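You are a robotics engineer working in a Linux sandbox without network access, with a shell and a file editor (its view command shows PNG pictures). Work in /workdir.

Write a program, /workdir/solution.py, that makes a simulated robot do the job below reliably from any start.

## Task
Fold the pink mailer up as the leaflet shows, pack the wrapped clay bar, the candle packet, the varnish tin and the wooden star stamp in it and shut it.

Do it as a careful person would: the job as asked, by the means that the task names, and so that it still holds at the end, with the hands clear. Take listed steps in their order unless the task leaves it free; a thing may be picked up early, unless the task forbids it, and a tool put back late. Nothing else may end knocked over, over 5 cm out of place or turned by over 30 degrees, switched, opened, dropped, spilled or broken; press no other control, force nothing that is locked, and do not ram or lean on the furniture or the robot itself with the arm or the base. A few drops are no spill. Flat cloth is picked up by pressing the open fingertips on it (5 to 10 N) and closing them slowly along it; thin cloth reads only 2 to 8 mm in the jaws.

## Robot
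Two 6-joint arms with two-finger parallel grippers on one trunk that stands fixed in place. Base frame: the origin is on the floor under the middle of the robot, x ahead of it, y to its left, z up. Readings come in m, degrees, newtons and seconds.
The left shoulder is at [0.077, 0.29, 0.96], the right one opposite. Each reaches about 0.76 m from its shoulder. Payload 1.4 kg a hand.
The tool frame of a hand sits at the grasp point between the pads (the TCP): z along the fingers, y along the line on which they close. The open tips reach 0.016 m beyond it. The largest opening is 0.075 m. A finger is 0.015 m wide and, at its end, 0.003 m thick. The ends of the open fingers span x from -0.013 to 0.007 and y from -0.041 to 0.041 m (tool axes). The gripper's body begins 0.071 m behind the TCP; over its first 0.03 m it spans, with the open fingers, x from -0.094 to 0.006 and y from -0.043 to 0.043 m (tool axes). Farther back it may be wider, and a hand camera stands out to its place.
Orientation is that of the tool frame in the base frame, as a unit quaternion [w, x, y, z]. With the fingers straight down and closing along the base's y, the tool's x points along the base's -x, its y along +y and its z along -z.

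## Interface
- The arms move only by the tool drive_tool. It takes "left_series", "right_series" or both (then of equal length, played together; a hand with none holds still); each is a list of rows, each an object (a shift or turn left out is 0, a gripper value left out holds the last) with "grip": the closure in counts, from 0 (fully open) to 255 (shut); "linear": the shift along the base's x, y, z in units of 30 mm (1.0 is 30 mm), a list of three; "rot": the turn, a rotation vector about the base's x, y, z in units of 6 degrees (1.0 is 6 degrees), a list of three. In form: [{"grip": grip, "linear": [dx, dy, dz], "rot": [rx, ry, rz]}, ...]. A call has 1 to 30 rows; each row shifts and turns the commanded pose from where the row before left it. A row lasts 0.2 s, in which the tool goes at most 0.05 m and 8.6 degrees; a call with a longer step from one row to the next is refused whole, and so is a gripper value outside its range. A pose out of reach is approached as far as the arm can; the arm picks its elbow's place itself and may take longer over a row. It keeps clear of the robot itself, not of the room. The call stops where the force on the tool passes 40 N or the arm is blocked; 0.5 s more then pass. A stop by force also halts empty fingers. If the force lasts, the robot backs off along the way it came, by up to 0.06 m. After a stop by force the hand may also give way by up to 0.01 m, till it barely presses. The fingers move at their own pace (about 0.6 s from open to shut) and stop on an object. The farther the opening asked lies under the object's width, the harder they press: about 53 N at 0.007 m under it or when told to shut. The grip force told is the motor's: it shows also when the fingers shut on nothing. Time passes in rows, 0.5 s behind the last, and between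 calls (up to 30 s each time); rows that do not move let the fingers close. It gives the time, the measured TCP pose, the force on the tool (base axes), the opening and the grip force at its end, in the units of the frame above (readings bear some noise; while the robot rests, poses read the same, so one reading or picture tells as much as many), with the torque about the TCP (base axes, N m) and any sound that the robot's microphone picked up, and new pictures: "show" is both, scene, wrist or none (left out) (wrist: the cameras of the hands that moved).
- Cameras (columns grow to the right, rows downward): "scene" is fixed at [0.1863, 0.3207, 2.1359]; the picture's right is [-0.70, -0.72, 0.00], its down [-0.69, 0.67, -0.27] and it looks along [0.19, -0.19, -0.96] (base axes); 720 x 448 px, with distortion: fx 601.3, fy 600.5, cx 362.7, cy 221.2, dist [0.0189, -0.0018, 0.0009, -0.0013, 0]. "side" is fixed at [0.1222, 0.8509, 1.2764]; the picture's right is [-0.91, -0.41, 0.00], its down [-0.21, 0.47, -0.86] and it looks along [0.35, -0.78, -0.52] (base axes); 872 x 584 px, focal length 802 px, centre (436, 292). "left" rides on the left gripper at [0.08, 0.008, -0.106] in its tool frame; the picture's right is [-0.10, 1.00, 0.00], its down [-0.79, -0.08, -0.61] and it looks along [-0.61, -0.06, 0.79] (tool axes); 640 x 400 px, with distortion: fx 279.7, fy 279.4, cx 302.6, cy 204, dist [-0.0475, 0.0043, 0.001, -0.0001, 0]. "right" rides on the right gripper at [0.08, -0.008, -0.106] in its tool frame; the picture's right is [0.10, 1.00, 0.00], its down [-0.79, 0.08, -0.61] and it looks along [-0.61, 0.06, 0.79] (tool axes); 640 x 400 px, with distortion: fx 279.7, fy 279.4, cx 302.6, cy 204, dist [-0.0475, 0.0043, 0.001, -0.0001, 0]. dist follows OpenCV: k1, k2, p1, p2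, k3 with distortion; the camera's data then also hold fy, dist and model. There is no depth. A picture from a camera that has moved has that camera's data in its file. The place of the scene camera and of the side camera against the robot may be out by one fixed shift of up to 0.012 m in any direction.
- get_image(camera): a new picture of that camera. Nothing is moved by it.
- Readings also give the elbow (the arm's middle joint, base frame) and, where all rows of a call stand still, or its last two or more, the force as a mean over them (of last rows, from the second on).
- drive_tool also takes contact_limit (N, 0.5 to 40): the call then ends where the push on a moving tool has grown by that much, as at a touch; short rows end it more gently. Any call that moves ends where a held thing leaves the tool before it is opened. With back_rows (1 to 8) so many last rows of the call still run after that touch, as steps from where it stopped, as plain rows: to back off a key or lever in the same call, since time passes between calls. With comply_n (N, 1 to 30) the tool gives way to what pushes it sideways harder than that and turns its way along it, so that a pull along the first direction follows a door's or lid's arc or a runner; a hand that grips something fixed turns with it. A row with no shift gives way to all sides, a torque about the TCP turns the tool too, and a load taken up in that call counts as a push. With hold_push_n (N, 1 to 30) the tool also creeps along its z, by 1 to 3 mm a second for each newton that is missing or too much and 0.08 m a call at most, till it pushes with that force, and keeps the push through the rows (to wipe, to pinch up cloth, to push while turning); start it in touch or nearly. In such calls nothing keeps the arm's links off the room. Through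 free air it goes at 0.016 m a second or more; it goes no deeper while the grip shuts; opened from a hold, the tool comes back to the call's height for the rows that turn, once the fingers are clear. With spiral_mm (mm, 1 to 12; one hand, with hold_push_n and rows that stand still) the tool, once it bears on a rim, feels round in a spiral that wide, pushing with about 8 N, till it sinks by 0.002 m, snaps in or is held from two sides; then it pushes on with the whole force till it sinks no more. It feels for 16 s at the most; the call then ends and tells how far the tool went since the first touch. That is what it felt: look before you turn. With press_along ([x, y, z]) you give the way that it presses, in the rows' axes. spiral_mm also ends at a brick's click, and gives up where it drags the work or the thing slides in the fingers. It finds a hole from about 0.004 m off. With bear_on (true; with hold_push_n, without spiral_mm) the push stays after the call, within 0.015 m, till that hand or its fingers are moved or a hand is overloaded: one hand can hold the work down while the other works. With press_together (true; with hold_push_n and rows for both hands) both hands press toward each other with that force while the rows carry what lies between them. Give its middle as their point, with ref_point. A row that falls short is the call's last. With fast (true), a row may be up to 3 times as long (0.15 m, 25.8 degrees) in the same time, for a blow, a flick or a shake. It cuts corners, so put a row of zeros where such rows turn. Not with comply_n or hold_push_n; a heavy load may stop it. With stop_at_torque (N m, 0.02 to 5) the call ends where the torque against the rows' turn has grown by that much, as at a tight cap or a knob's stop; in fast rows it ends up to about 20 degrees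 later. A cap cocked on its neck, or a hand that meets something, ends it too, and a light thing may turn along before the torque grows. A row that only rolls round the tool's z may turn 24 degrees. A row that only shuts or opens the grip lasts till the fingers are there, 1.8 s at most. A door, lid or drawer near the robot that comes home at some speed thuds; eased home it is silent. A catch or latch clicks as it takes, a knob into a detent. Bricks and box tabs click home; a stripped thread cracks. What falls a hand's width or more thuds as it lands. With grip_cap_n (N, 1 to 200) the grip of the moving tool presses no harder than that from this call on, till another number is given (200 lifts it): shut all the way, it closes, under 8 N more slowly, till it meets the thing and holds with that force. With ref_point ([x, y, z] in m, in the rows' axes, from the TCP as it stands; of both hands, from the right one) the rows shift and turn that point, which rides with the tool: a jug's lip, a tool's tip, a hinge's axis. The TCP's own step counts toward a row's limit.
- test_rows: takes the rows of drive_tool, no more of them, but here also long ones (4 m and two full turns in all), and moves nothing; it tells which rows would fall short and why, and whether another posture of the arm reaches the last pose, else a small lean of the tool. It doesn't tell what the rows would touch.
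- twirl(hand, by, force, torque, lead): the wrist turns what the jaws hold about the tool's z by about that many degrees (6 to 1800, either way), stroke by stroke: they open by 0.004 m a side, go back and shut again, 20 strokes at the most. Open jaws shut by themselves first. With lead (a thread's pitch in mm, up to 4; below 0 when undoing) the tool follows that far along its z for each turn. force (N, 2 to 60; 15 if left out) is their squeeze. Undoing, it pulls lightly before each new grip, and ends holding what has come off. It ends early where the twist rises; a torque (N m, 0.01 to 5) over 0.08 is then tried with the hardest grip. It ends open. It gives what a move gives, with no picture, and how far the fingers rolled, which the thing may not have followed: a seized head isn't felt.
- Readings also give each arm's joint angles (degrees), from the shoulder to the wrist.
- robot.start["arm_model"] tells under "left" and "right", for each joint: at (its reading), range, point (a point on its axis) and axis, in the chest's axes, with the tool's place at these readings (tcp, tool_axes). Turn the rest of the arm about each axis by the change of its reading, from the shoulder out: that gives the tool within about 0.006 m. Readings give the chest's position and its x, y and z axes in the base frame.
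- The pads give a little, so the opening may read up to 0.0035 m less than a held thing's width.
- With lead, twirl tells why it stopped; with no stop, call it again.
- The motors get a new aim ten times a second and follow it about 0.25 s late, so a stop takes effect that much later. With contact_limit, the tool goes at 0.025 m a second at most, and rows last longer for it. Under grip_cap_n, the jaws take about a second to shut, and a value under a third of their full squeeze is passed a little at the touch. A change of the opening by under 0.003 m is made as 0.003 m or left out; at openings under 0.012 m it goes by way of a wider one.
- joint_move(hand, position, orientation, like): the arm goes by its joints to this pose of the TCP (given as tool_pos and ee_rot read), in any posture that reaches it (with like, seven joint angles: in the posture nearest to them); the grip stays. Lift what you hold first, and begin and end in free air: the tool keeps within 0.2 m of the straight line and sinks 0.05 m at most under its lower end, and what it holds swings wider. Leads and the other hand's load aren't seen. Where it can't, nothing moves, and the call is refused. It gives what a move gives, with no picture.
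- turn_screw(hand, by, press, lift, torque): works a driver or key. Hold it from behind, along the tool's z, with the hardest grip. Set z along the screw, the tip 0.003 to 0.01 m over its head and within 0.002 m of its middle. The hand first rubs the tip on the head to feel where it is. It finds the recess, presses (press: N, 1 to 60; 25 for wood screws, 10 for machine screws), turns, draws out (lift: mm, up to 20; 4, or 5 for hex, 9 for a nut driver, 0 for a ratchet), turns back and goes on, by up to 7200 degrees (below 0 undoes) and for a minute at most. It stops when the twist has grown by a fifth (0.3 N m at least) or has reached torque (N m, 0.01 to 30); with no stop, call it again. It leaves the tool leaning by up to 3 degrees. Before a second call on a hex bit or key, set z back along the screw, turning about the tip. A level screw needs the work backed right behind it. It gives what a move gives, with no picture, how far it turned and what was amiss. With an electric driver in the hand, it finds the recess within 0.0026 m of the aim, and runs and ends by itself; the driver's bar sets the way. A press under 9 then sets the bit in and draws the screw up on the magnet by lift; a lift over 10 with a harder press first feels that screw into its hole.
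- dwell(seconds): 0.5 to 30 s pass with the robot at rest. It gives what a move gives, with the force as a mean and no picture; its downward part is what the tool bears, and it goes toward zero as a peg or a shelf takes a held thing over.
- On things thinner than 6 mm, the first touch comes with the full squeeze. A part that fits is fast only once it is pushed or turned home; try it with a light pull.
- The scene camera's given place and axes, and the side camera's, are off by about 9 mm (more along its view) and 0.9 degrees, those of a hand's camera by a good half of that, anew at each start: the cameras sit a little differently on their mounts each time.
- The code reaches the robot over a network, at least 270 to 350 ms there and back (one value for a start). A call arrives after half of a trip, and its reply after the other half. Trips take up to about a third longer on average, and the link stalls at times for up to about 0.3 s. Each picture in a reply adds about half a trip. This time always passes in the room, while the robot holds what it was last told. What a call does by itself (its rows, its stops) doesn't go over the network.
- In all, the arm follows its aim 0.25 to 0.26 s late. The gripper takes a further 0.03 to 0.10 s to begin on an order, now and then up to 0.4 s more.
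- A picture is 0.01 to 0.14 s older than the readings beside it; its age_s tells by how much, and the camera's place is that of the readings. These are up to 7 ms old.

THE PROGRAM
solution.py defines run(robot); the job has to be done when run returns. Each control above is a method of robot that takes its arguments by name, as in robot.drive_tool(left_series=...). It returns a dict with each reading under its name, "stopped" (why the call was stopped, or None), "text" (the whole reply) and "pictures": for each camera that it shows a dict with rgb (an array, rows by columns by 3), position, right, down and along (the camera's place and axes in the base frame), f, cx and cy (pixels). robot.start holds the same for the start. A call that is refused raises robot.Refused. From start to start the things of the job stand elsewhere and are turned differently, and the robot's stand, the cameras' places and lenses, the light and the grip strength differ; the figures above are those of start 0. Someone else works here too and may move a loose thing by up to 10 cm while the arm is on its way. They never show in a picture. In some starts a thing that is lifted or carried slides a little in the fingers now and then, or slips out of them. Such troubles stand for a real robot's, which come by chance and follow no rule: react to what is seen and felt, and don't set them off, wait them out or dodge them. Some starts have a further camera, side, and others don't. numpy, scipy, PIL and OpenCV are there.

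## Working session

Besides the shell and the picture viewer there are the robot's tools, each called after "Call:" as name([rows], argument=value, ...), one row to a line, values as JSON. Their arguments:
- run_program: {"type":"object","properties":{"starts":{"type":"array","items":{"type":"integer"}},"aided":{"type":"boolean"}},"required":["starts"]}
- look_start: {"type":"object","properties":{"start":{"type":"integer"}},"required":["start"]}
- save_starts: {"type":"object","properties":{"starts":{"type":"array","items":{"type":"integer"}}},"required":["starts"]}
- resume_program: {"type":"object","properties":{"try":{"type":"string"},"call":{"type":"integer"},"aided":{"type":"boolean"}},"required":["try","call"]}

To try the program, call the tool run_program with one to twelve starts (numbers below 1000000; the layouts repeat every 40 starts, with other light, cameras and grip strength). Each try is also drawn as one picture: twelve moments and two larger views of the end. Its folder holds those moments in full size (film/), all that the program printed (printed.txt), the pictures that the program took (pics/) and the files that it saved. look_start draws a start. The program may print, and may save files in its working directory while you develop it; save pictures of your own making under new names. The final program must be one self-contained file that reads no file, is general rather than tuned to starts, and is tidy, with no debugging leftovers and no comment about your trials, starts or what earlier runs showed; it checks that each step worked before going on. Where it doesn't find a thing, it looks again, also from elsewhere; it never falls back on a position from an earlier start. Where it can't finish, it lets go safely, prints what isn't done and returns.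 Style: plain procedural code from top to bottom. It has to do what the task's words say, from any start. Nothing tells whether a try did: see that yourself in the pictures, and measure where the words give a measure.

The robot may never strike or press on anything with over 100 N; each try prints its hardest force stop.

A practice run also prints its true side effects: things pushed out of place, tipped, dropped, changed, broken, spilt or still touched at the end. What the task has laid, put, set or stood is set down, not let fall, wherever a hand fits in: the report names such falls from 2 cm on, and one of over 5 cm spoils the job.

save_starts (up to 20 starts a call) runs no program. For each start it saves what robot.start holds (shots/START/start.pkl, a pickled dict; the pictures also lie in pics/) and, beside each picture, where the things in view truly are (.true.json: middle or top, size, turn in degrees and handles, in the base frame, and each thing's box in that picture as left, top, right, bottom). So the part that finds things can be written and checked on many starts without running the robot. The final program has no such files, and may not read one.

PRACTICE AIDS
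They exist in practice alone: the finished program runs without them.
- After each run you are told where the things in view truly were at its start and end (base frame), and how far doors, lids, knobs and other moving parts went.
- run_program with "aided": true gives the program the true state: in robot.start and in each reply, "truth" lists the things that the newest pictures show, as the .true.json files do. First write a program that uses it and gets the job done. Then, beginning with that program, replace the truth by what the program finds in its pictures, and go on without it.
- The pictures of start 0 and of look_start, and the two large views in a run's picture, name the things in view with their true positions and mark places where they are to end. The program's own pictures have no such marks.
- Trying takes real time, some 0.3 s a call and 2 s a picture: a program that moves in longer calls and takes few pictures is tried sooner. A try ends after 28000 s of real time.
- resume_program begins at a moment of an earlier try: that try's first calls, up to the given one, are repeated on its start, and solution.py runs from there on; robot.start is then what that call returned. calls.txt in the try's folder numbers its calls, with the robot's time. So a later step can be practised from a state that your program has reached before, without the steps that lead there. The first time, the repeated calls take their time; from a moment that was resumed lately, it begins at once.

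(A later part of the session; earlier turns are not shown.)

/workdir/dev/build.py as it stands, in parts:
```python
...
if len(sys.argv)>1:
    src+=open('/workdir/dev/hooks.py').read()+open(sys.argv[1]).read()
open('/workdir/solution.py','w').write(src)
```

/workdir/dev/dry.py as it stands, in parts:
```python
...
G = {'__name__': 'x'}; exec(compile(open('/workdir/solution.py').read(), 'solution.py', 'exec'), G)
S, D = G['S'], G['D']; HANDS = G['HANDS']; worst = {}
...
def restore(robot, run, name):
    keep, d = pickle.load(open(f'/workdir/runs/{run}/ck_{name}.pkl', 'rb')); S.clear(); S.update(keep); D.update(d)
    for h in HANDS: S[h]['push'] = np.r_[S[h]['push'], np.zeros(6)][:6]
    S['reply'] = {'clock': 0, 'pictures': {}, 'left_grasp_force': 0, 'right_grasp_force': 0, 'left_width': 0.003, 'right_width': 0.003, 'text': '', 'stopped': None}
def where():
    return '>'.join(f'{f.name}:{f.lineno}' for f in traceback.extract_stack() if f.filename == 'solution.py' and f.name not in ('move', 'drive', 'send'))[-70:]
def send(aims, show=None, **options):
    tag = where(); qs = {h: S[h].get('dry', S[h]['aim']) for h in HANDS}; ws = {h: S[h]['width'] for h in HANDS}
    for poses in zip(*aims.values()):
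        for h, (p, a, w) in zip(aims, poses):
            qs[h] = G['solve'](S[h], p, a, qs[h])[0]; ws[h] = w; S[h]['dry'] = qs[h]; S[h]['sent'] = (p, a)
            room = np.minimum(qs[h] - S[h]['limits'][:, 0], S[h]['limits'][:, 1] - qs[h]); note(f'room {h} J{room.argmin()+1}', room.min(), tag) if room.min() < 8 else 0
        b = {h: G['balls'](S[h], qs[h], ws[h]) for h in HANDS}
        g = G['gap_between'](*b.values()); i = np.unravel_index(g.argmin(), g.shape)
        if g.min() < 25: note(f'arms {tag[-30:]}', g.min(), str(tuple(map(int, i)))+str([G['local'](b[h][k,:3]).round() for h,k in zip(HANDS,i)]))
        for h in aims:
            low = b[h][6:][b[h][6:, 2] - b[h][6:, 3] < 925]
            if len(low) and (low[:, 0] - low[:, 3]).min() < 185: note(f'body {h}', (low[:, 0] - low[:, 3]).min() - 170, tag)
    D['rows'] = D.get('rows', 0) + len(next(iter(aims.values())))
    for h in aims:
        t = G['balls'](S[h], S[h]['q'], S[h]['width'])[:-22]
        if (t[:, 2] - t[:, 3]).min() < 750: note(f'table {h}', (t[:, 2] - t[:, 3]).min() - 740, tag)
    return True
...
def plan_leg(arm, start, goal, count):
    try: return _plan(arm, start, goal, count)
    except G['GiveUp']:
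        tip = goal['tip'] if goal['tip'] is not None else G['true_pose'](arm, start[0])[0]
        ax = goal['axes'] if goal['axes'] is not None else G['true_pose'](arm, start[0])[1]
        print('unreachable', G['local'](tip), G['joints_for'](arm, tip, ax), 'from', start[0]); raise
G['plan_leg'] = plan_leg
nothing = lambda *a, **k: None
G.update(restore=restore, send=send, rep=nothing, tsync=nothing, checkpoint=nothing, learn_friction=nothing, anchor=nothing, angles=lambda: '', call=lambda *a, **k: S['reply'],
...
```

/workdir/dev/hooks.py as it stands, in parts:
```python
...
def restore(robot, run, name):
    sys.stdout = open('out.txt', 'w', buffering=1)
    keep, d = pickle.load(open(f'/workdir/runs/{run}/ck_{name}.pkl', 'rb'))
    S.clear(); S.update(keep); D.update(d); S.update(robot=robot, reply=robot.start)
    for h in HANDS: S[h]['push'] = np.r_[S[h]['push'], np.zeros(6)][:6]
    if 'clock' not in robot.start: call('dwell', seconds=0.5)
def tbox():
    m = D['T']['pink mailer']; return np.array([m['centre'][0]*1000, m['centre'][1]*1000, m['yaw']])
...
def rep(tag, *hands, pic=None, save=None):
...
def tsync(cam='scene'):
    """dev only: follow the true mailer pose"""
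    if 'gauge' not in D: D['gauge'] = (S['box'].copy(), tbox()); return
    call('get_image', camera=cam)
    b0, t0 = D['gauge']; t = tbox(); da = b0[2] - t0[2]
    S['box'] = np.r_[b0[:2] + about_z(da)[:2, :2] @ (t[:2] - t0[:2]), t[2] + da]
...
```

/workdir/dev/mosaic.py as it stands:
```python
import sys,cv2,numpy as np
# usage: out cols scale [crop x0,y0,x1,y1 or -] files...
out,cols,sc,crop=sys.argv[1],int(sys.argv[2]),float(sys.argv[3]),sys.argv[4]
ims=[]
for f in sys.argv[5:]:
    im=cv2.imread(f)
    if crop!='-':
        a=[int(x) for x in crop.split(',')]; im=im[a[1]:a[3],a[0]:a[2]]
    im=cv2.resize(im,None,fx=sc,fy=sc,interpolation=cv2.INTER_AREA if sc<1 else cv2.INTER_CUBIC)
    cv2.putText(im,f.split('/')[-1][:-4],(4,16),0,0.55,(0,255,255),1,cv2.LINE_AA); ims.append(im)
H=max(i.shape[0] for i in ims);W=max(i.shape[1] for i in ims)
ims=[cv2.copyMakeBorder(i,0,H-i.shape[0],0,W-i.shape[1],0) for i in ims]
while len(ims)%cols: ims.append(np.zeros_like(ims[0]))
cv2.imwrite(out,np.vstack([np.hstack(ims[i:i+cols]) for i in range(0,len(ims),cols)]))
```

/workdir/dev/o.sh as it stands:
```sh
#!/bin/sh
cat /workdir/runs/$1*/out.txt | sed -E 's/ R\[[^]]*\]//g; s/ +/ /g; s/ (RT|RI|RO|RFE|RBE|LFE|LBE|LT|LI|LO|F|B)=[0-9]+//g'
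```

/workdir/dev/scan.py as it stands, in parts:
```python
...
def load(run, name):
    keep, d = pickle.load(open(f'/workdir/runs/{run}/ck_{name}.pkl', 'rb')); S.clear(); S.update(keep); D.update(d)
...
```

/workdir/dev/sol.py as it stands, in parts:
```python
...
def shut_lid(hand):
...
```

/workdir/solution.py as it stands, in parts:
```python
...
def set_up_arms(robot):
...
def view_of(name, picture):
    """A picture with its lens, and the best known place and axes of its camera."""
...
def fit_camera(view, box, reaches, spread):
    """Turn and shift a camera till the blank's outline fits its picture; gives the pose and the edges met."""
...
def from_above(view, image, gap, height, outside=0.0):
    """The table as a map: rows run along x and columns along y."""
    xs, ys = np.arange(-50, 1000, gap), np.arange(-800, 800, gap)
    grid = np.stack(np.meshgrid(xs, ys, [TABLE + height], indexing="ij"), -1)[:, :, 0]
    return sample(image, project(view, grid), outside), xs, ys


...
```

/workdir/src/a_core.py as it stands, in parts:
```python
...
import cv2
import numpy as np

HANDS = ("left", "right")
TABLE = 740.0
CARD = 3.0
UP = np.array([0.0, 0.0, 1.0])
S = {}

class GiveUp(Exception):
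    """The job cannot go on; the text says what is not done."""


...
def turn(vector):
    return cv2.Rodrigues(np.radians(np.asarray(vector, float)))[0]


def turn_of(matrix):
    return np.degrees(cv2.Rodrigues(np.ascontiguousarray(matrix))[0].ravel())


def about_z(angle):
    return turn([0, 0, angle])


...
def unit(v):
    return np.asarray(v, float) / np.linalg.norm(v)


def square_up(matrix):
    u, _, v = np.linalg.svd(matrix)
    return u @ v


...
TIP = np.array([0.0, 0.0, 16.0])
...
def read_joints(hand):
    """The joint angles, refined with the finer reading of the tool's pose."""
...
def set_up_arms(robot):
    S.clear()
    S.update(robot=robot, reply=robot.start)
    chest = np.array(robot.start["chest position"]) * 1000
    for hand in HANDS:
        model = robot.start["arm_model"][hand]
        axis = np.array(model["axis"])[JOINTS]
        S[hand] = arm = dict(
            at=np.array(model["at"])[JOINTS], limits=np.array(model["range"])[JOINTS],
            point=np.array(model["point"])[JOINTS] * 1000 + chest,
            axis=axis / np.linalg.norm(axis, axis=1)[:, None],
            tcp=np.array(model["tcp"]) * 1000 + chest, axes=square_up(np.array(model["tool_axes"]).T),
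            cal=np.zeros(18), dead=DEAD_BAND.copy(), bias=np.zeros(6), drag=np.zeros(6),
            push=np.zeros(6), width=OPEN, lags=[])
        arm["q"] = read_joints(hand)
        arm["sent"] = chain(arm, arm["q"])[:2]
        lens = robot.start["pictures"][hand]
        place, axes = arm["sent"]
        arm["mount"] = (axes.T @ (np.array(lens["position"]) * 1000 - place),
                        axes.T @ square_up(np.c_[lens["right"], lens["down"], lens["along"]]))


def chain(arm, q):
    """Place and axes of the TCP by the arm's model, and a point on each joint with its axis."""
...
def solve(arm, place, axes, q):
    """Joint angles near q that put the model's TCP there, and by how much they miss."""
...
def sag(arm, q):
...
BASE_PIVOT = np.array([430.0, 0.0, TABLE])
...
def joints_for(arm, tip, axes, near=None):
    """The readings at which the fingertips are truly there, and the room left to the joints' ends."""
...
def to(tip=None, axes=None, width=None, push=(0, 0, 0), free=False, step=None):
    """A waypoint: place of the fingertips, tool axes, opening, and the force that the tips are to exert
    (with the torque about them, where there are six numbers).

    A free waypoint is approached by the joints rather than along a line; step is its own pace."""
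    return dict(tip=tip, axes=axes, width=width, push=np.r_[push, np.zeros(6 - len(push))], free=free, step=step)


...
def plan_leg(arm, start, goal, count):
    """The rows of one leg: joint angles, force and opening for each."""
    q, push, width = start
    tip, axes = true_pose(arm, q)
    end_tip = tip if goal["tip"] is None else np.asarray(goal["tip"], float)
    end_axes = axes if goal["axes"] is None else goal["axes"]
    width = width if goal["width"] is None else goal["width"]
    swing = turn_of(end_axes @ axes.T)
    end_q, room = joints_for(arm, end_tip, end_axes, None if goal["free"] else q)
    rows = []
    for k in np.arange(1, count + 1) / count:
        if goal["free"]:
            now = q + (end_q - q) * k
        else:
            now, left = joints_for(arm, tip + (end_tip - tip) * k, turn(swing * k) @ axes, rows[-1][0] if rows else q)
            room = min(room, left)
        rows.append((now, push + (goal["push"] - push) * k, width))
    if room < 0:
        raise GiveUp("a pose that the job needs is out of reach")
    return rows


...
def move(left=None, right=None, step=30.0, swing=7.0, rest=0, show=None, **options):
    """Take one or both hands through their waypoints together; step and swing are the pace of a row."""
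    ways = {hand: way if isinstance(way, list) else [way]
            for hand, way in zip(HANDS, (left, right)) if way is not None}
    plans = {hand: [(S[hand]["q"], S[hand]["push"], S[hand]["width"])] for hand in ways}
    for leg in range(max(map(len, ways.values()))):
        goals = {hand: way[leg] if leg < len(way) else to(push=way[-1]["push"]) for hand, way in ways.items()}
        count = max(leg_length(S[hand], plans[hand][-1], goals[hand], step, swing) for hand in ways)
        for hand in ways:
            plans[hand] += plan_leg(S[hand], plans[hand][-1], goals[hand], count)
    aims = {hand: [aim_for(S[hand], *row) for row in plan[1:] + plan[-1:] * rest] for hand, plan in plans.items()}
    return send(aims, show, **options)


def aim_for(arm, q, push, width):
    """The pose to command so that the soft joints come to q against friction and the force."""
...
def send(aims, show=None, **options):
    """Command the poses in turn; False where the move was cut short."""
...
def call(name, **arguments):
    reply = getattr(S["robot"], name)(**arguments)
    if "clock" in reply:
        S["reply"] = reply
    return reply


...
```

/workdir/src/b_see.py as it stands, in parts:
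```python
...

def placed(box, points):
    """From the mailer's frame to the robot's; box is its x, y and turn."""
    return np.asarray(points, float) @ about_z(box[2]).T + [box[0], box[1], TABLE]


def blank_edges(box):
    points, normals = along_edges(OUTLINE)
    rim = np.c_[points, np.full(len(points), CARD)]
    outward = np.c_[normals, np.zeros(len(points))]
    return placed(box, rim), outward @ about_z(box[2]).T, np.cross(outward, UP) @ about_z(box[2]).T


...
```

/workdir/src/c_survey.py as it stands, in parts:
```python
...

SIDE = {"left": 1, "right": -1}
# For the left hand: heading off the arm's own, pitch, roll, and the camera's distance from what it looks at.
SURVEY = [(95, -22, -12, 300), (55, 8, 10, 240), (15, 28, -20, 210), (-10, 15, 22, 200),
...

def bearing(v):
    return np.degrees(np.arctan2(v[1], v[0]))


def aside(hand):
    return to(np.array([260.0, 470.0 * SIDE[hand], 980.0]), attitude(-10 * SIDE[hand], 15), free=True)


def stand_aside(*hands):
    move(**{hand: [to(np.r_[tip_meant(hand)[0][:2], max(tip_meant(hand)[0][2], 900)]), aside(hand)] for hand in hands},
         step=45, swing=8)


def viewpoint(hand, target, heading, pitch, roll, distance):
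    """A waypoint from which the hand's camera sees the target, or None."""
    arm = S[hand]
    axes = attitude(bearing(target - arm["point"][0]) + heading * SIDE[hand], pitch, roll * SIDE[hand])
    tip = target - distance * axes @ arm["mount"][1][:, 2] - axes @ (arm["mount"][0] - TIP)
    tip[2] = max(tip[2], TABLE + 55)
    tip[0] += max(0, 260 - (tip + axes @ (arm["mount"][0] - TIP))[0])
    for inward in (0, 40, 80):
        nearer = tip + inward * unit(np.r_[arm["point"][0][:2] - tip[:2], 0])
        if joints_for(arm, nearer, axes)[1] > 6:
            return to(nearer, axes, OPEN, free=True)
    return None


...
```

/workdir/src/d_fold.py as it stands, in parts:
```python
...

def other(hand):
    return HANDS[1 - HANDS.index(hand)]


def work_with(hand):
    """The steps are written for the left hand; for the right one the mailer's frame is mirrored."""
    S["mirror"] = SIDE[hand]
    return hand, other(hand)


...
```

View /workdir/tmp/m.png

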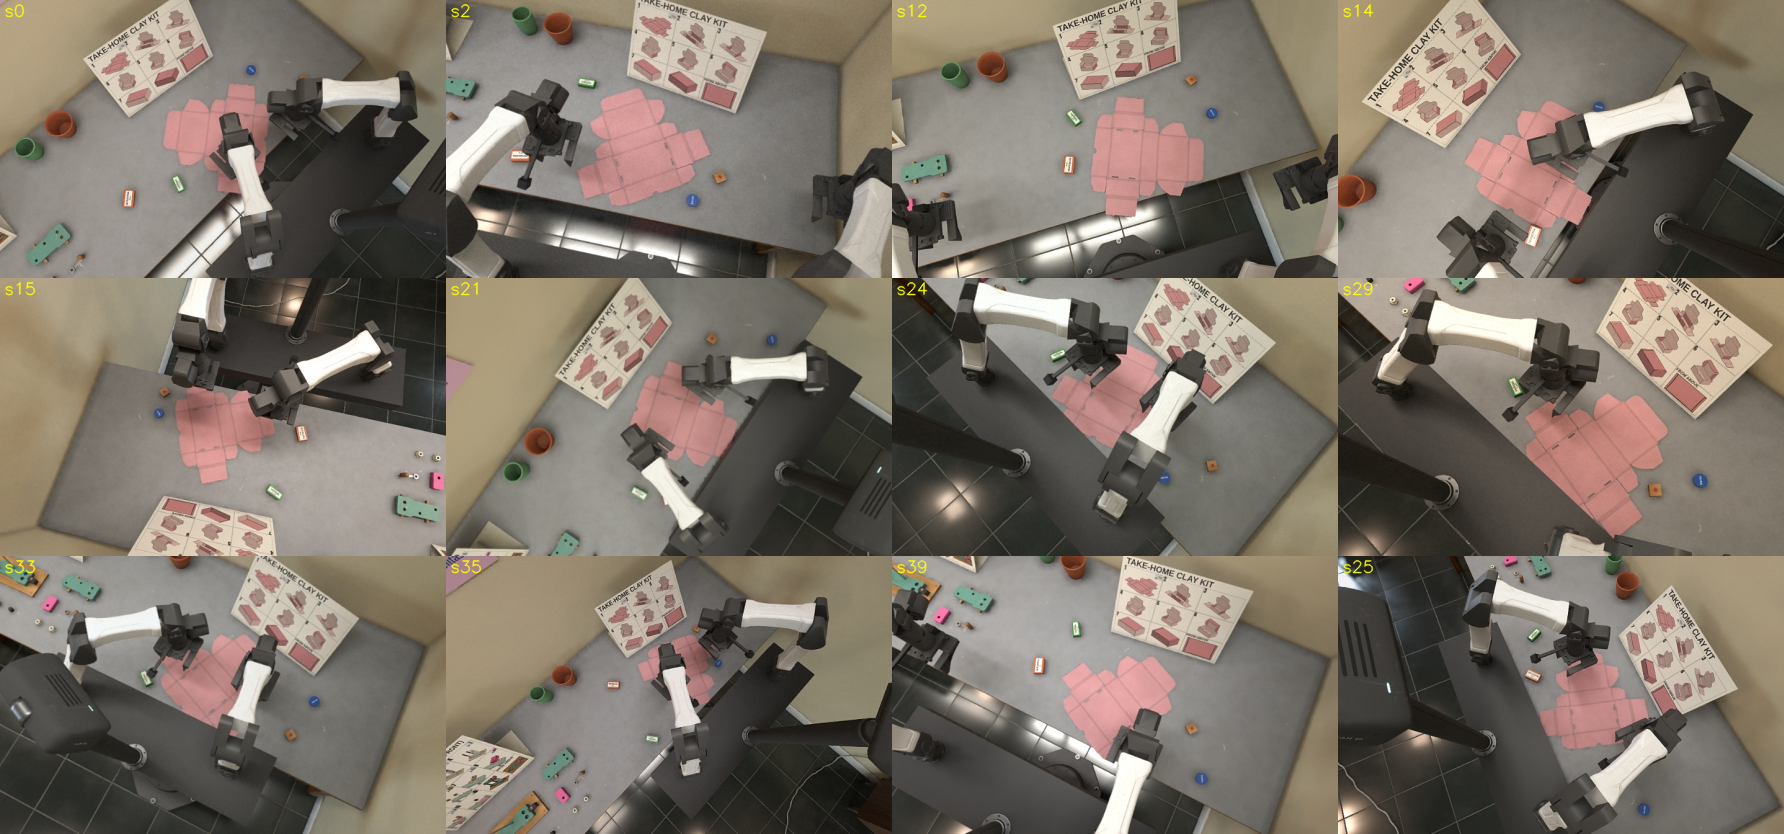

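```bash
cd /workdir; export OMP_NUM_THREADS=1 OPENBLAS_NUM_THREADS=1
cp -r src src_ctx5
cat > src/a_shape.py <<'E'


# ---------------------------------------------------------------- the mailer's shape

def both_halves(half):
    return np.vstack([half, np.array(half)[::-1] * [-1, 1]])


# Each panel as it lies flat: the panel that it hangs on, how far out their crease is and which way, its outline.
PANELS = {
    "floor": (None, 0.0, (0, 0), both_halves([(93.3, -56.5), (93.3, 56.5)])),
    "front": ("floor", 56.5, (0, -1), both_halves([(7, -107.5), (10.5, -115.2), (91, -115.2), (91, -56.5)])),
    "back": ("floor", 56.5, (0, 1), both_halves([(91, 56.5), (91, 115.5)])),
    "lid": ("back", 115.5, (0, 1), both_halves([(82, 115.5), (82, 225)])),
    "tuck": ("lid", 225.0, (0, 1), both_halves([(78.5, 225), (78.5, 254), (76.5, 262.5), (72, 269.8), (65, 275.2), (56, 277.4)]))}
EAR = np.array([(90, 58.7), (139.5, 58.7), (143.3, 63), (143.3, 97.5), (117.8, 111.4), (90, 113.3)])
SIDE_PANELS = {
    "front ear": ("front", 90.0, (EAR * [1, -1])[::-1]),
    "back ear": ("back", 90.0, EAR),
    "wall": ("floor", 93.3, [(93.3, -57.9), (152.3, -57.9), (152.3, 57.9), (93.3, 57.9)]),
    "top": ("{} wall", 152.3, [(152.3, -54.3), (159.1, -54.3), (159.1, 54.3), (152.3, 54.3)]),
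    "inner": ("{} top", 159.1, [(159.1, -54), (217, -50.8), (217, -41), (219.7, -38.5), (219.7, -20.5), (217, -18),
                                (217, 18), (219.7, 20.5), (219.7, 38.5), (217, 41), (217, 50.8), (159.1, 54)]),
    "wing": ("lid", 82.0, [(82, 117), (86, 117), (98.7, 122.6), (109.5, 131.2), (117.5, 140.2), (124.3, 149.3),
                           (133, 164), (133, 200.7), (82, 218)])}
PANELS.update({f"{side} {name}": (parent.format(side), crease, (-SIDE[side], 0),
                                  (np.array(outline) * [-SIDE[side], 1])[::-SIDE[side]])
               for side in HANDS for name, (parent, crease, outline) in SIDE_PANELS.items()})


def placed(box, points):
    """From the mailer's frame to the robot's; box is its x, y and turn."""
    return np.asarray(points, float) @ about_z(box[2]).T + [box[0], box[1], TABLE]


def panel_poses(box, folds):
    """For each panel, the turn and shift that take its flat outline to where it is."""
    poses = {None: (about_z(box[2]), placed(box, [0, 0, CARD / 2]))}
    for name, (parent, crease, outward, _) in PANELS.items():
        out = np.array([*outward, 0.0])
        fold = turn(folds.get(name, 0.0) * np.array([out[1], -out[0], 0.0]))
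        axes, shift = poses[parent]
        poses[name] = (axes @ fold, shift + axes @ (out - fold @ out) * crease)
    return poses


def flat(points):
    return np.c_[points, np.zeros(len(points))]


def speckle(outline, gap=14.0):
    """Points all over a panel."""
    xs, ys = (np.arange(low + gap / 2, high, gap) for low, high in zip(outline.min(0), outline.max(0)))
    inside = [(x, y) for x in xs for y in ys if cv2.pointPolygonTest(outline.astype(np.float32), (x, y), False) > 0]
    rim = [np.linspace(a, b, int(np.linalg.norm(b - a) / gap) + 2)[1:] for a, b in zip(outline, np.roll(outline, -1, 0))]
    return flat(np.vstack(rim + inside))


SPECKLES = {name: speckle(panel[3]) for name, panel in PANELS.items()}


def mailer_points(box, folds):
    poses = panel_poses(box, folds)
    return np.vstack([SPECKLES[name] @ poses[name][0].T + poses[name][1] for name in PANELS])


# ---------------------------------------------------------------- getting about without touching anything

def beads(start, end, first, last, count):
    """A row of balls, each as place and radius."""
    start, end = np.r_[start, first], np.r_[end, last]
    return start + np.arange(count)[:, None] / (count - 1) * (end - start)


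# In the tool's axes, from the fingertips: the gripper with its camera, and one finger at the middle.
GRIPPER = np.vstack([beads((-44, 0, -182), (-44, 0, -120), 32, 32, 3), beads((-5, 0, -150), (80, 0, -126), 9, 18, 4)]
                    + [beads((x, -30, -102), (x, 30, -102), 17, 17, 3) for x in (-80, -44, -8)])
FINGER = np.vstack([beads((0, 2, -5), (-4, 10, -72), 5, 12, 6), beads((-22, 4, -30), (-84, 9, -76), 6, 11, 5)])
MARGINS = np.array([22.0, 25.0, 15.0, 12.0])      # to the things, the other arm, the table and the robot's body


def balls(arm, q, width):
    """The arm as balls: upper arm, forearm, wrist, gripper and fingers."""
    cal = arm["cal"]
    place, axes, p, lines = chain(arm, q + cal[:6] + sag(arm, q))
    bend = p[2] + 72 * turn(-42 * lines[2]) @ unit(p[3] - p[2])
    out = np.sign(lines[4] @ (p[4] - p[5])) * lines[4]
    hand = np.vstack([GRIPPER, FINGER + [0, width / 2, 0, 0], FINGER * [1, -1, 1, 1] - [0, width / 2, 0, 0]])
    hand[:, :3] = place + (hand[:, :3] + TIP) @ axes.T
    whole = np.vstack([beads(p[1], p[2], 42, 42, 6), beads(bend, p[3], 40, 34, 7), beads(p[3], p[4] - 40 * out, 34, 34, 3),
                       beads(p[4] + 10 * out, p[4] + 28 * out, 36, 36, 2), hand])
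    whole[:, :3] = (whole[:, :3] - BASE_PIVOT) @ turn(cal[6:9]).T + BASE_PIVOT + cal[9:12]
    return whole


def surroundings(hand):
    """What a hand has to keep clear of: points on the things, and the other arm as it is and as it is told to be."""
    points = [S["fixtures"]] + [np.r_[item[:2], TABLE + 15] + 22 * about_z(item[2] + a)[:, 0]
                                for item in S["items"].values() for a in range(0, 360, 60)]
    if S["box"] is not None:
        points.append(mailer_points(S["box"], S["folds"]))
    arm = S[other(hand)]
    return cKDTree(np.vstack(points)), np.vstack([balls(arm, q, arm["width"]) for q in (arm["q"], arm["aim"])])


def clearances(arm, q, width, around):
    things, rival = around
    own = balls(arm, q, width)[4:]
    centre, radius = own[:, :3], own[:, 3]
    body = np.minimum(np.maximum(centre[:, 0] - 170, centre[:, 2] - 925), np.maximum(centre[:, 0] - 80, np.abs(centre[:, 1]) - 120))
    return np.array([(things.query(centre, distance_upper_bound=120)[0] - radius).min(),
                     (cdist(centre, rival[:, :3]) - radius[:, None] - rival[:, 3]).min(),
                     (centre[:, 2] - radius).min() - TABLE, (body - radius)[2:].min()])


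def joint_steps(arm, stations, step, swing):
    """Joint angles from station to station, no further apart than that for the fingertips."""
    rows = []
    for a, b in zip(stations, stations[1:]):
        poses = [chain(arm, a + (b - a) * k)[:2] for k in (0, 0.5, 1)]
        count = 2 * max(max(np.linalg.norm(u[0] - v[0]) / step, np.linalg.norm(turn_of(u[1] @ v[1].T)) / swing)
                        for u, v in zip(poses, poses[1:]))
        rows += list(np.linspace(a, b, int(max(count, np.abs(b - a).max() / swing / 1.5)) + 2)[1:])
    return rows


def find_route(hand, goal, width):
    """Stations between the arm's joint angles and the goal's that keep it clear, and by how much they fail to."""
    arm, around = S[hand], surroundings(hand)
    ends = [(q, chain(arm, q)[0], np.minimum(clearances(arm, q, width, around), MARGINS)) for q in (arm["q"], goal)]
    low, high = (arm["limits"] + [[4, -4], [4, -4], [16, -16], [4, -4], [4, -4], [4, -4]]).T

    def fault(vias):
        total = 0.0
        for q in joint_steps(arm, [arm["q"], *vias, goal], 30, 12)[:-1]:
            need = np.min([MARGINS] + [gaps - 4 + 0.2 * np.linalg.norm(chain(arm, q)[0] - place) for _, place, gaps in ends], 0)
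            total += np.maximum(need - clearances(arm, q, width, around), 0).sum()
        return total

    def drawn_back(q, back, up):
        place, axes = chain(arm, q)[:2]
        return np.clip(solve(arm, place - back * axes[:, 2] + up * UP, axes, q)[0], low, high)
    best, chance = (fault([]), []), np.random.default_rng(0)
    shifts = [(60, 40), (0, 90), (110, 0), (60, 120)]
    for attempt in range(200):
        if best[0] < 3:
            break
        if attempt < len(shifts):
            vias = [drawn_back(q, *shifts[attempt]) for q in (arm["q"], goal)]
            vias.insert(1, np.mean(vias, 0))
        else:
            vias = np.array(best[1] or np.linspace(arm["q"], goal, 5)[1:-1])
            nudge = chance.normal(size=6) * chance.choice([5, 12, 25])
            vias = list(np.clip(vias + np.outer(chance.random(3) < 0.6, nudge), low, high))
        best = min(best, (fault(vias), vias), key=lambda route: route[0])
    return best[1], best[0]


def travel(hand, way, show=None):
    """Take a hand to a waypoint through free air."""
    arm = S[hand]
    goal, room = joints_for(arm, way["tip"], way["axes"])
    width = arm["width"] if way["width"] is None else way["width"]
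    vias, fault = find_route(hand, goal, max(width, arm["width"])) if room >= 0 else ([], np.inf)
    if fault > 40:
        raise Setback("there is no clear way for the " + hand + " arm")
    rows = joint_steps(arm, [arm["q"], *vias, goal], 45, 8) + [goal] * (2 if show else 1)
    return send({hand: [aim_for(arm, q, np.zeros(6), width) for q in rows]}, show)
E
python3 - <<'E'
import re
s=open('src/a_core.py').read()
s=s.replace("import numpy as np\n","import numpy as np\nfrom scipy.spatial import cKDTree\nfrom scipy.spatial.distance import cdist\n")
s=s.replace('TABLE = 740.0','SIDE = {"left": 1, "right": -1}\nTABLE = 740.0')
s=s.replace('''class GiveUp(Exception):
    """The job cannot go on; the text says what is not done."""
''','''class Setback(Exception):
    """A step has not worked; the text says how."""


def other(hand):
    return HANDS[1 - HANDS.index(hand)]
''').replace("GiveUp","Setback")
s=s.replace('''def square_up''','''def bearing(v):
    return np.degrees(np.arctan2(v[1], v[0]))


def square_up''')
s=s.replace("S.update(robot=robot, reply=robot.start)","S.update(robot=robot, reply=robot.start, box=None, folds={}, items={}, fixtures=np.zeros((1, 3)))")
s=s.replace('arm["q"] = read_joints(hand)\n        arm["sent"]','arm["q"] = arm["aim"] = read_joints(hand)\n        arm["sent"]')
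s=s.replace("A free waypoint is approached by the joints rather than along a line; step is its own pace.","A free waypoint is reached by any clear way rather than along a line; step is its own pace.")
s=s.replace('''    end_q, room = joints_for(arm, end_tip, end_axes, None if goal["free"] else q)
    rows = []
    for k in np.arange(1, count + 1) / count:
        if goal["free"]:
            now = q + (end_q - q) * k
        else:
            now, left = joints_for(arm, tip + (end_tip - tip) * k, turn(swing * k) @ axes, rows[-1][0] if rows else q)
            room = min(room, left)
        rows.append((now, push + (goal["push"] - push) * k, width))
    if room < 0:
        raise Setback("a pose that the job needs is out of reach")
    return rows''','''    rows = []
    for k in np.arange(1, count + 1) / count:
        q, room = joints_for(arm, tip + (end_tip - tip) * k, turn(swing * k) @ axes, q)
        if room < 0:
            raise Setback("a pose that the job needs is out of reach")
        rows.append((q, push + (goal["push"] - push) * k, width))
    return rows''')
s=s.replace('''    plans = {hand: [(S[hand]["q"]''','''    for hand in list(ways):
        if ways[hand][0]["free"]:
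            travel(hand, ways[hand][0], show if len(ways[hand]) == 1 else None)
            ways[hand] = ways[hand][1:]
    ways = {hand: way for hand, way in ways.items() if way}
    if not ways:
        return True
    plans = {hand: [(S[hand]["q"]''')
open('src/a_core.py','w').write(s)
s=open('src/b_see.py').read()
a=s.index('def placed'); b=s.index('def blank_edges'); s=s[:a]+s[b:]
open('src/b_see.py','w').write(s)
s=open('src/c_survey.py').read()
s=s.replace('SIDE = {"left": 1, "right": -1}\n','')
a=s.index('def bearing'); b=s.index('def aside'); s=s[:a]+s[b:]
a=s.index('    move(**{hand: [to(np.r_[tip_meant'); b=s.index('def viewpoint'); s=s[:a]+'    for hand in hands:\n        travel(hand, aside(hand))\n\n\n'+s[b:]
open('src/c_survey.py','w').write(s)
s=open('src/d_fold.py').read()
a=s.index('def other'); b=s.index('def work_with'); s=s[:a]+s[b:]
open('src/d_fold.py','w').write(s)
s=open('dev/dry.py').read()
s=s.replace("G['GiveUp']","G['Setback']").replace("G['gap_between'](*b.values())","(lambda a, b: np.linalg.norm(a[:, None, :3] - b[None, :, :3], axis=2) - a[:, None, 3] - b[None, :, 3])(*b.values())")
s=s.replace("    S['reply'] = {","    for k, v in dict(folds={}, items={}, fixtures=np.zeros((1, 3))).items(): S.setdefault(k, v)\n    S['reply'] = {")
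s=s.replace("nothing = lambda","""import time
_route = G['find_route']
def find_route(hand, goal, width):
    t = time.time(); r = _route(hand, goal, width)
    if r[1] > 3 or time.time() - t > 1.5: print('  route', where(), len(r[0]), round(r[1]), round(time.time() - t, 1), 's')
    return r
G['find_route'] = find_route
nothing = lambda""")
open('dev/dry.py','w').write(s)
s=open('dev/hooks.py').read()
s=s.replace("    if 'clock' not in robot.start","    for k, v in dict(folds={}, items={}, fixtures=np.zeros((1, 3))).items(): S.setdefault(k, v)\n    if 'clock' not in robot.start")
s+='''
def tfolds():
    """dev only: true folds"""
    m={'front wall':'front','back wall':'back','lid':'lid','tuck flap':'tuck'}
    for s in HANDS: m.update({f'{s} front ear':f'{s} front ear',f'{s} back ear':f'{s} back ear',f'{s} outer wall':f'{s} wall',f'{s} wall top':f'{s} top',f'{s} inner wall':f'{s} inner',f'{s} lid wing':f'{s} wing'})
    return {v: D['T']['pink mailer '+k]['now'] for k,v in m.items() if 'pink mailer '+k in D['T']}
'''
open('dev/hooks.py','w').write(s)
E
cat > dev/e3.py <<'E'
def run(robot):
    restore(robot,'071_start13','prop'); tsync(); S['folds']=tfolds(); print(S['folds'])
    work_with('right'); shut_lid('right')
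    call('dwell',seconds=5); rep('end',pic='side')
E
python3 dev/build.py dev/e3.py; time python3 dev/dry.py
python3 - <<'E'
import sys,time; sys.path.insert(0,'/workdir')
from dev.scan import *
load('071_start13','prop'); S.update(items={},fixtures=np.zeros((1,3))); S['folds']=tfolds(); print(S['folds'])
P=panel_poses(tbox(),S['folds'])
for n,t in (('lid','lid'),('left wing','left lid wing'),('right wing','right lid wing'),('tuck','tuck flap'),('left inner','left inner wall'),('right top','right wall top')):
    o=PANELS[n][3]; c=np.r_[(o.min(0)+o.max(0))/2,0]; print(n,P[n][0]@c+P[n][1],np.array(D['T']['pink mailer '+t]['centre'])*1000)
a=surroundings('right'); t=time.time()
for i in range(100): clearances(S['right'],S['right']['q'],40,a)
print((time.time()-t)*10,'ms',len(a[0].data))
E
```

```text
rows 95
  room right J6 (5.3, 'run:1382>shut_lid:1278>travel:512')
  room right J4 (3.2, 'run:1382>shut_lid:1278>travel:512')
{'front': 88.9, 'back': 90.9, 'lid': -4.3, 'tuck': 69.1, 'left front ear': 90.0, 'left back ear': 89.5, 'left wall': 89.5, 'left top': 88.4, 'left inner': 90.9, 'left wing': 103.5, 'right front ear': 89.5, 'right back ear': 89.5, 'right wall': 89.5, 'right top': 89.8, 'right inner': 89.5, 'right wing': 99.8}
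lid [479.9  31.1 855.1] [480.  32. 855.]
left wing [429.4  93.1 853.9] [433.  96. 857.]
right wing [484.2 -50.5 853.9] [488. -49. 857.]
tuck [460.7  23.7 920.6] [445.  13. 914.]
left inner [394.   90.6 770.5] [394.  91. 772.]
right top [457.4 -74.4 800.5] [458. -74. 801.]
1.0945653915405273 ms 1040
real	0m1.834s
user	0m1.145s
sys	0m0.093s
```

Call:
resume_program(try="071_start13", call=416, aided=true)

```text
start 13: the program ran to its end; ended at 823 s after 33 calls; force stops 0; side effects: none; picture: runs/073_start13/film.png
truly, at the start (base frame, m): pink mailer middle [0.466, -0.103, 0.741], turned -84.0 degrees; wrapped clay bar middle [0.591, 0.197, 0.749], turned 14.0 degrees; pink mailer inside top [0.47, -0.103, 0.743], turned -84.0 degrees; candle packet middle [0.428, 0.214, 0.749], turned 76.0 degrees; varnish tin middle [0.506, -0.365, 0.749], turned 58.0 degrees; wooden star stamp middle [0.551, -0.446, 0.749], turned -12.0 degrees; pink mailer right front ear middle [0.393, -0.226, 0.741], turned to -0.0 degrees (shut 90.0, open 0.0); pink mailer front wall middle [0.381, -0.112, 0.741], turned to 0.0 degrees (shut 90.0, open 0.0); pink mailer right outer wall middle [0.478, -0.225, 0.741], turned to -0.0 degrees (shut 90.0, open 0.0); pink mailer right wall top middle [0.482, -0.258, 0.741], turned to 0.0 degrees (shut 90.0, open 0.0); pink mailer right inner wall middle [0.485, -0.29, 0.741], turned to 0.0 degrees (shut 90.0, open 0.0); pink mailer left front ear middle [0.37, 0.003, 0.741], turned to -0.0 degrees (shut 90.0, open 0.0); pink mailer right back ear middle [0.562, -0.209, 0.741], turned to 0.0 degrees (shut 90.0, open 0.0); pink mailer left wall top middle [0.45, 0.052, 0.741], turned to 0.0 degrees (shut 90.0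, open 0.0); pink mailer left outer wall middle [0.454, 0.019, 0.741], turned to -0.0 degrees (shut 90.0, open 0.0); pink mailer left inner wall middle [0.447, 0.084, 0.741], turned to 0.0 degrees (shut 90.0, open 0.0)
truly, at the end (base frame, m): pink mailer middle [0.403, -0.005, 0.741], turned -74.0 degrees; pink mailer lid middle [0.405, -0.004, 0.809], turned to 80.9 degrees (shut 90.0, open 0.0); pink mailer back wall middle [0.457, 0.011, 0.771], turned to 90.1 degrees (shut 90.0, open 0.0); pink mailer tuck flap middle [0.353, -0.02, 0.792], turned to 97.3 degrees (shut 90.0, open 0.0); pink mailer front wall middle [0.349, -0.021, 0.771], turned to 90.3 degrees (shut 90.0, open 0.0); pink mailer right wall top middle [0.429, -0.091, 0.801], turned to 89.7 degrees (shut 90.0, open 0.0); pink mailer left lid wing middle [0.379, 0.068, 0.789], turned to 105.1 degrees (shut 90.0, open 0.0); pink mailer left back ear middle [0.408, 0.09, 0.77], turned to 89.5 degrees (shut 90.0, open 0.0); pink mailer left wall top middle [0.377, 0.082, 0.801], turned to 88.3 degrees (shut 90.0, open 0.0); pink mailer right outer wall middle [0.43, -0.095, 0.771], turned to 89.5 degrees (shut 90.0, open 0.0); pink mailer left outer wall middle [0.376, 0.085, 0.771], turned to 89.5 degrees (shut 90.0, open 0.0); mailer leaflet middle [0.905, -0.006, 0.873], turned -90.0 degrees
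truly, parts that move: pink mailer right front ear turns from 90 (shut) to 0 (open) degrees: -0 at the start, -0 to -0 on the way, -0 at the end; pink mailer front wall turns from 90 (shut) to 0 (open) degrees: 0 at the start, 0 to 90.3 on the way, 90.3 at the end; pink mailer right outer wall turns from 90 (shut) to 0 (open) degrees: -0 at the start, -0 to 89.5 on the way, 89.5 at the end; pink mailer right wall top turns from 90 (shut) to 0 (open) degrees: 0 at the start, 0 to 89.8 on the way, 89.7 at the end; pink mailer right inner wall turns from 90 (shut) to 0 (open) degrees: 0 at the start, 0 to 89.5 on the way, 89.5 at the end; pink mailer left front ear turns from 90 (shut) to 0 (open) degrees: -0 at the start, -0 to 89.5 on the way, 89.5 at the end; pink mailer right back ear turns from 90 (shut) to 0 (open) degrees: 0 at the start, 0 to 0 on the way, 0 at the end; pink mailer left wall top turns from 90 (shut) to 0 (open) degrees: 0 at the start, 0 to 88.4 on the way, 88.3 at the end
```

```bash
cd /workdir; dev/o.sh 073 | cut -c1-200;  r=runs/073_start13; python3 dev/mosaic.py tmp/m.png 4 0.9 230,160,650,460 $(ls $r/k*_side.png | tail -12)
```

```text
{'front': 88.9, 'back': 90.9, 'lid': -4.3, 'tuck': 69.1, 'left front ear': 90.0, 'left back ear': 89.5, 'left wall': 89.5, 'left top': 88.4, 'left inner': 90.9, 'left wing': 103.5, 'right front ear': 
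[420] close (2, 70) [0. 0. 0.] |r [ -5.7 44.4 187.3] e[-0.9 -0.9 -0.6] F[-1 1 -1] w42 | M[425. 10. -69.] z1 t0 TK=86 LID=-5 RW=100 LW=104
[422] close (20, 80) [0. 0. 0.] |r [ -6.2 11.4 162.6] e[-1.4 -0.2 -2.5] F[-1 1 -1] w45 | M[425. 10. -69.] z1 t0 TK=93 LID=14 RW=100 LW=104
[424] close (34, 90) [-0.3 -0.3 0.4] |r [ -5.8 -1.7 137.9] e[-0.9 5.6 -2. ] F[-1 1 -3] w46 | M[425. 10. -69.] z1 t0 TK=105 LID=26 RW=100 LW=103
[426] close (42, 102) [-0.7 -0.4 0.2] |r [ -4.2 -8.1 127.8] e[0.7 7.6 3.5] F[-1 3 -5] w41 | M[425. 10. -69.] z1 t0 TK=112 LID=34 RW=100 LW=103
[428] close (48, 112) [-1. -0.3 -0.2] |r [ -3.5 -10.6 119.7] e[1.4 8.2 6.4] F[-2 5 -7] w36 | M[430. 11. -69.] z1 t0 TK=116 LID=41 RW=100 LW=103
[430] close (55, 114) [-1.3 -0.2 -0.4] |r [ -3.3 -16.9 106.8] e[1.5 5.8 4.2] F[-1 4 -5] w38 | M[430. 11. -69.] z1 t0 TK=116 LID=51 RW=100 LW=103
[432] close (62, 114) [-1.5 -0. -0.7] |r [ -3.6 -19.6 96.1] e[1.3 5.4 4.6] F[-2 4 -6] w42 | M[430. 11. -69.] z1 t0 TK=115 LID=57 RW=100 LW=103
[434] close (68, 112) [-1.9 -0.3 -0.4] |r [ -3.8 -19. 82.2] e[1. 6.3 0.3] F[-2 4 -7] w47 | M[430. 11. -69.] z1 t0 TK=116 LID=66 RW=100 LW=103
[436] close (74, 108) [-2.3 -0.4 -0.3] |r [ -3.8 -17.5 74.3] e[1. 6.8 2.1] F[-2 4 -6] w55 | M[430. 11. -69.] z1 t0 TK=114 LID=69 RW=100 LW=103
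== checkpoint entered call 436 clock 802
[438] press 76 |r [ -1.8 -45.6 75.3] e[ 3.1 8.4 -0.7] F[ 0 -1 -3] w60 | M[413. 2. -72.] z1 t0 TK=103 LID=69 RW=100 LW=103
[440] press 84 |r [ -1.5 -49.9 63.6] e[ 3.3 6.4 -0.7] F[-2 1 -8] w60 | M[412. 1. -72.] z1 t0 TK=98 LID=80 RW=100 LW=103
[442] press 90 |r [ -1.6 -49.5 61.7] e[3.2 7.5 6.2] F[ -3 3 -12] w60 | M[412. 1. -72.] z1 t0 TK=97 LID=80 RW=100 LW=104
[444] press 93 |r [ -1.8 -49.3 59.9] e[3. 7.6 8.9] F[ -3 3 -15] w60 | M[412. 1. -72.] z1 t0 TK=97 LID=82 RW=100 LW=104
[447] free |r [ -1.3 -50. 111.2] e[3.5 7.1 0.2] F[ 1 -3 4] w60 | M[403. -5. -74.] z1 t0 LID=81 TK=97 RW=100 LW=105
[449] end | M[403. -5. -74.] z1 t0 LID=81 TK=97 RW=100 LW=105
```

View /workdir/tmp/m.png

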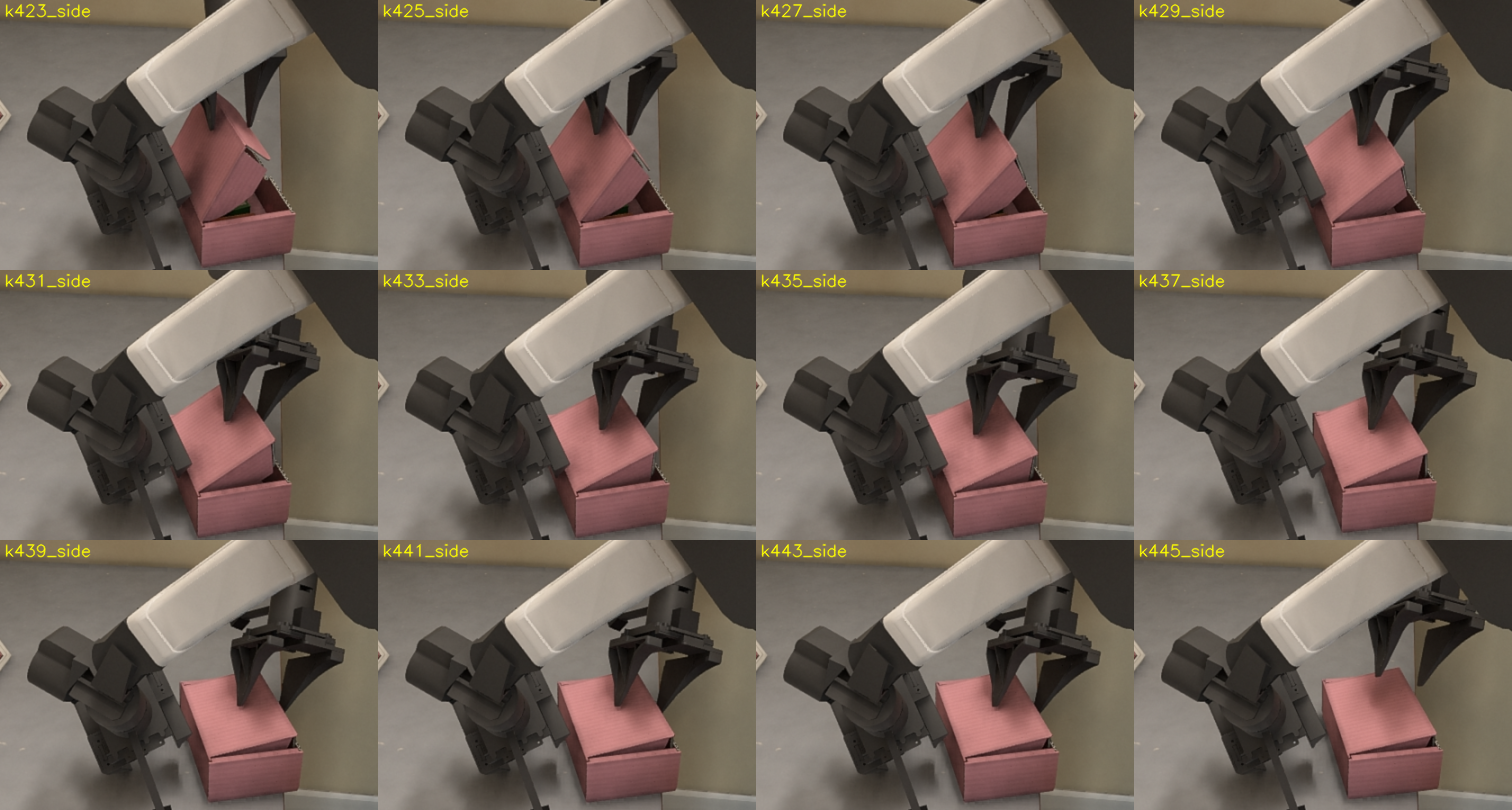

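```bash
cd /workdir; export OMP_NUM_THREADS=1 OPENBLAS_NUM_THREADS=1
sed -n '/^def run/,$p' runs/044_start13/solution.py; sed -n '/^def run/,$p' runs/045_start13/solution.py;  sed -n '/^def run/,$p' runs/054_start13/solution.py; sed -n '/^def run/,$p' runs/059_start13/solution.py; sed -n '/^def run/,$p' runs/064_start13/solution.py; sed -n '/^def run/,$p' runs/062_start13/solution.py
cat > dev/shots.py <<'E'
import sys,json,glob; sys.path.insert(0,'/workdir')
from dev.scan import *
def truth(s):
    T={}
    for f in glob.glob(f'/workdir/shots/{s}/pics/*.true.json'):
        d=json.load(open(f)); d=d if isinstance(d,list) else d.get('things',d)
        for t in d: T[t['name']]=t
    return T
def pose(t): return np.array([t['centre'][0]*1000,t['centre'][1]*1000,t['yaw']])
def shot(s):
    st=pickle.load(open(f'/workdir/shots/{s}/start.pkl','rb')); T=truth(s)
    class R: start=st
    set_up_arms(R)
    v=view_of('scene',st['pictures']['scene']); box=pose(T['pink mailer'])
    r=fit_camera(v,box,(24,16,10,6,3,3),np.array([1,1,1,12,12,12.]))
    if r: v['pose']=r[0]
    return v,T,r is not None
E
cat > tmp/s2.py <<'E'
from dev.shots import *
ims=[]
for s in range(40):
    v,T,ok=shot(s)
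    if not ok: print(s,'nofit')
    m,xs,ys=from_above(v,v['rgb'],5.0,0)
    m=np.ascontiguousarray(m[::-1,::-1].astype(np.uint8)[:,:,::-1])
    for x in (200,400,600,800): cv2.line(m,(0,int((xs[-1]-x)/5)),(8,int((xs[-1]-x)/5)),(0,255,255),1)
    cv2.putText(m,str(s),(5,15),0,0.6,(0,255,255),2); ims.append(m[:190])
for k in range(2): cv2.imwrite(f'tmp/top{k}.png',np.vstack([np.hstack(ims[20*k+5*i:20*k+5*i+5]) for i in range(4)]))
E
PYTHONPATH=/workdir python3 tmp/s2.py
```

```text
def run(robot):
    restore(robot,'026_start13','B'); D['tolerant']=True
    hand, holder = work_with('left'); tsync()
    hold_down(holder, at(20,-25,3), facing(0,15,25))
    raise_long_walls(hand, holder)
    rep('',pic='side scene',save='E'); checkpoint('front')
def run(robot):
    restore(robot,'044_start13','front'); D['tolerant']=True
    hand, holder = work_with('left'); tsync()
    stand_aside(hand); turn_box(holder, np.array([450.,0,-40])); stand_aside(holder)
    turn_box(hand, np.array([435.,0,-90])); o=S['box']; tsync(); print(o,S['box']); stand_aside(hand)
    hold_down(holder, at(20,0,3), leaning(along(1,0,0),25,20))
    checkpoint('A')
    fold_ear(hand,-1); fold_ear(hand,1)
    rep('',pic='side scene',save='E'); checkpoint('ears')
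def run(robot):
    restore(robot,'045_start13','A')
    hand, holder = work_with('right')
    let_go(hand); drive(hand, to(at(-200,0,150)))
    tsync()
    hold_by_front(holder)
    fold_ear(hand,-1); fold_ear(hand,1); chk('ears')
    raise_side(hand, holder); chk('raised')
    release_front(holder)
    checkpoint('half')
    hand, holder = work_with('left')
    drive(hand, to(at(-200,0,150)))
    hold_by_front(holder)
    fold_ear(hand,-1); fold_ear(hand,1); chk('ears')
    nudge_wall(hand,1); chk('nudge')
    raise_side(hand, holder); chk('raised')
    checkpoint('raised')
    drive(holder, by_front(holder, 91, 100, 12, lift=10, x=35), rest=1)
    clamp_ears(hand)
    take_hold(hand)
    release_front(holder); chk('clamp')
    checkpoint('clamp')
    hand, holder = work_with('right')
    D['tolerant']=True
    roll_side(hand)
    rep('',pic='side scene',save='E'); checkpoint('side')
def run(robot):
    restore(robot,'054_start13','raised')
    hand, holder = work_with('left')
    drive(hand, beside(150,165))
    drive(holder, by_front(holder, 89, 40, 12, lift=10, x=35), rest=1); chk('front')
    clamp_ears(hand)
    take_hold(hand)
    release_front(holder); chk('clamp')
    checkpoint('clamp')
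    hand, holder = work_with('right')
    D['tolerant']=True
    drive(hand, to(tip_meant(hand)[0]+60*UP))
    roll_side(hand)
    rep('',pic='side scene',save='E'); checkpoint('side')
def run(robot):
    restore(robot,'061_start13','side')
    hand, holder = work_with('right')
    hold_by_side(hand)
    hand, holder = work_with('left')
    release_clamp(hand); tsync()
    rep('free',pic='side scene',save='a')
    roll_side(hand)
    release_front(holder); stand_aside(holder)
    seat_wall(hand)
    let_go(hand)
    stand_aside(hand); tsync()
    rep('',pic='side scene',save='E'); checkpoint('walls')
def run(robot):
    restore(robot,'061_start13','side')
    hand, holder = work_with('right')
    hold_by_side(hand)
    hand, holder = work_with('left')
    release_clamp(hand); tsync()
    rep('free',pic='side scene',save='a')
    roll_side(hand)
    release_front(holder); stand_aside(holder)
    seat_wall(hand)
    let_go(hand)
    stand_aside(hand); tsync()
    rep('',pic='side scene',save='E'); checkpoint('walls')Traceback (most recent call last):
  File "/workdir/tmp/s2.py", line 1, in <module>
    from dev.shots import *
  File "/workdir/dev/shots.py", line 2, in <module>
    from dev.scan import *
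  File "/workdir/dev/scan.py", line 3, in <module>
    exec(compile(open('/workdir/solution.py').read(), 'solution.py', 'exec'), globals())
    ~~~~^^^^^^^^^^^^^^^^^^^^^^^^^^^^^^^^^^^^^^^^^^^^^^^^^^^^^^^^^^^^^^^^^^^^^^^^^^^^^^^^
  File "solution.py", line 8, in <module>
    import cv2
ModuleNotFoundError: No module named 'cv2'
```

View /workdir/tmp/top0.png

```text
The path /workdir/tmp/top0.png does not exist. Please provide a valid path.
```

View /workdir/tmp/top1.png

```text
The path /workdir/tmp/top1.png does not exist. Please provide a valid path.
```

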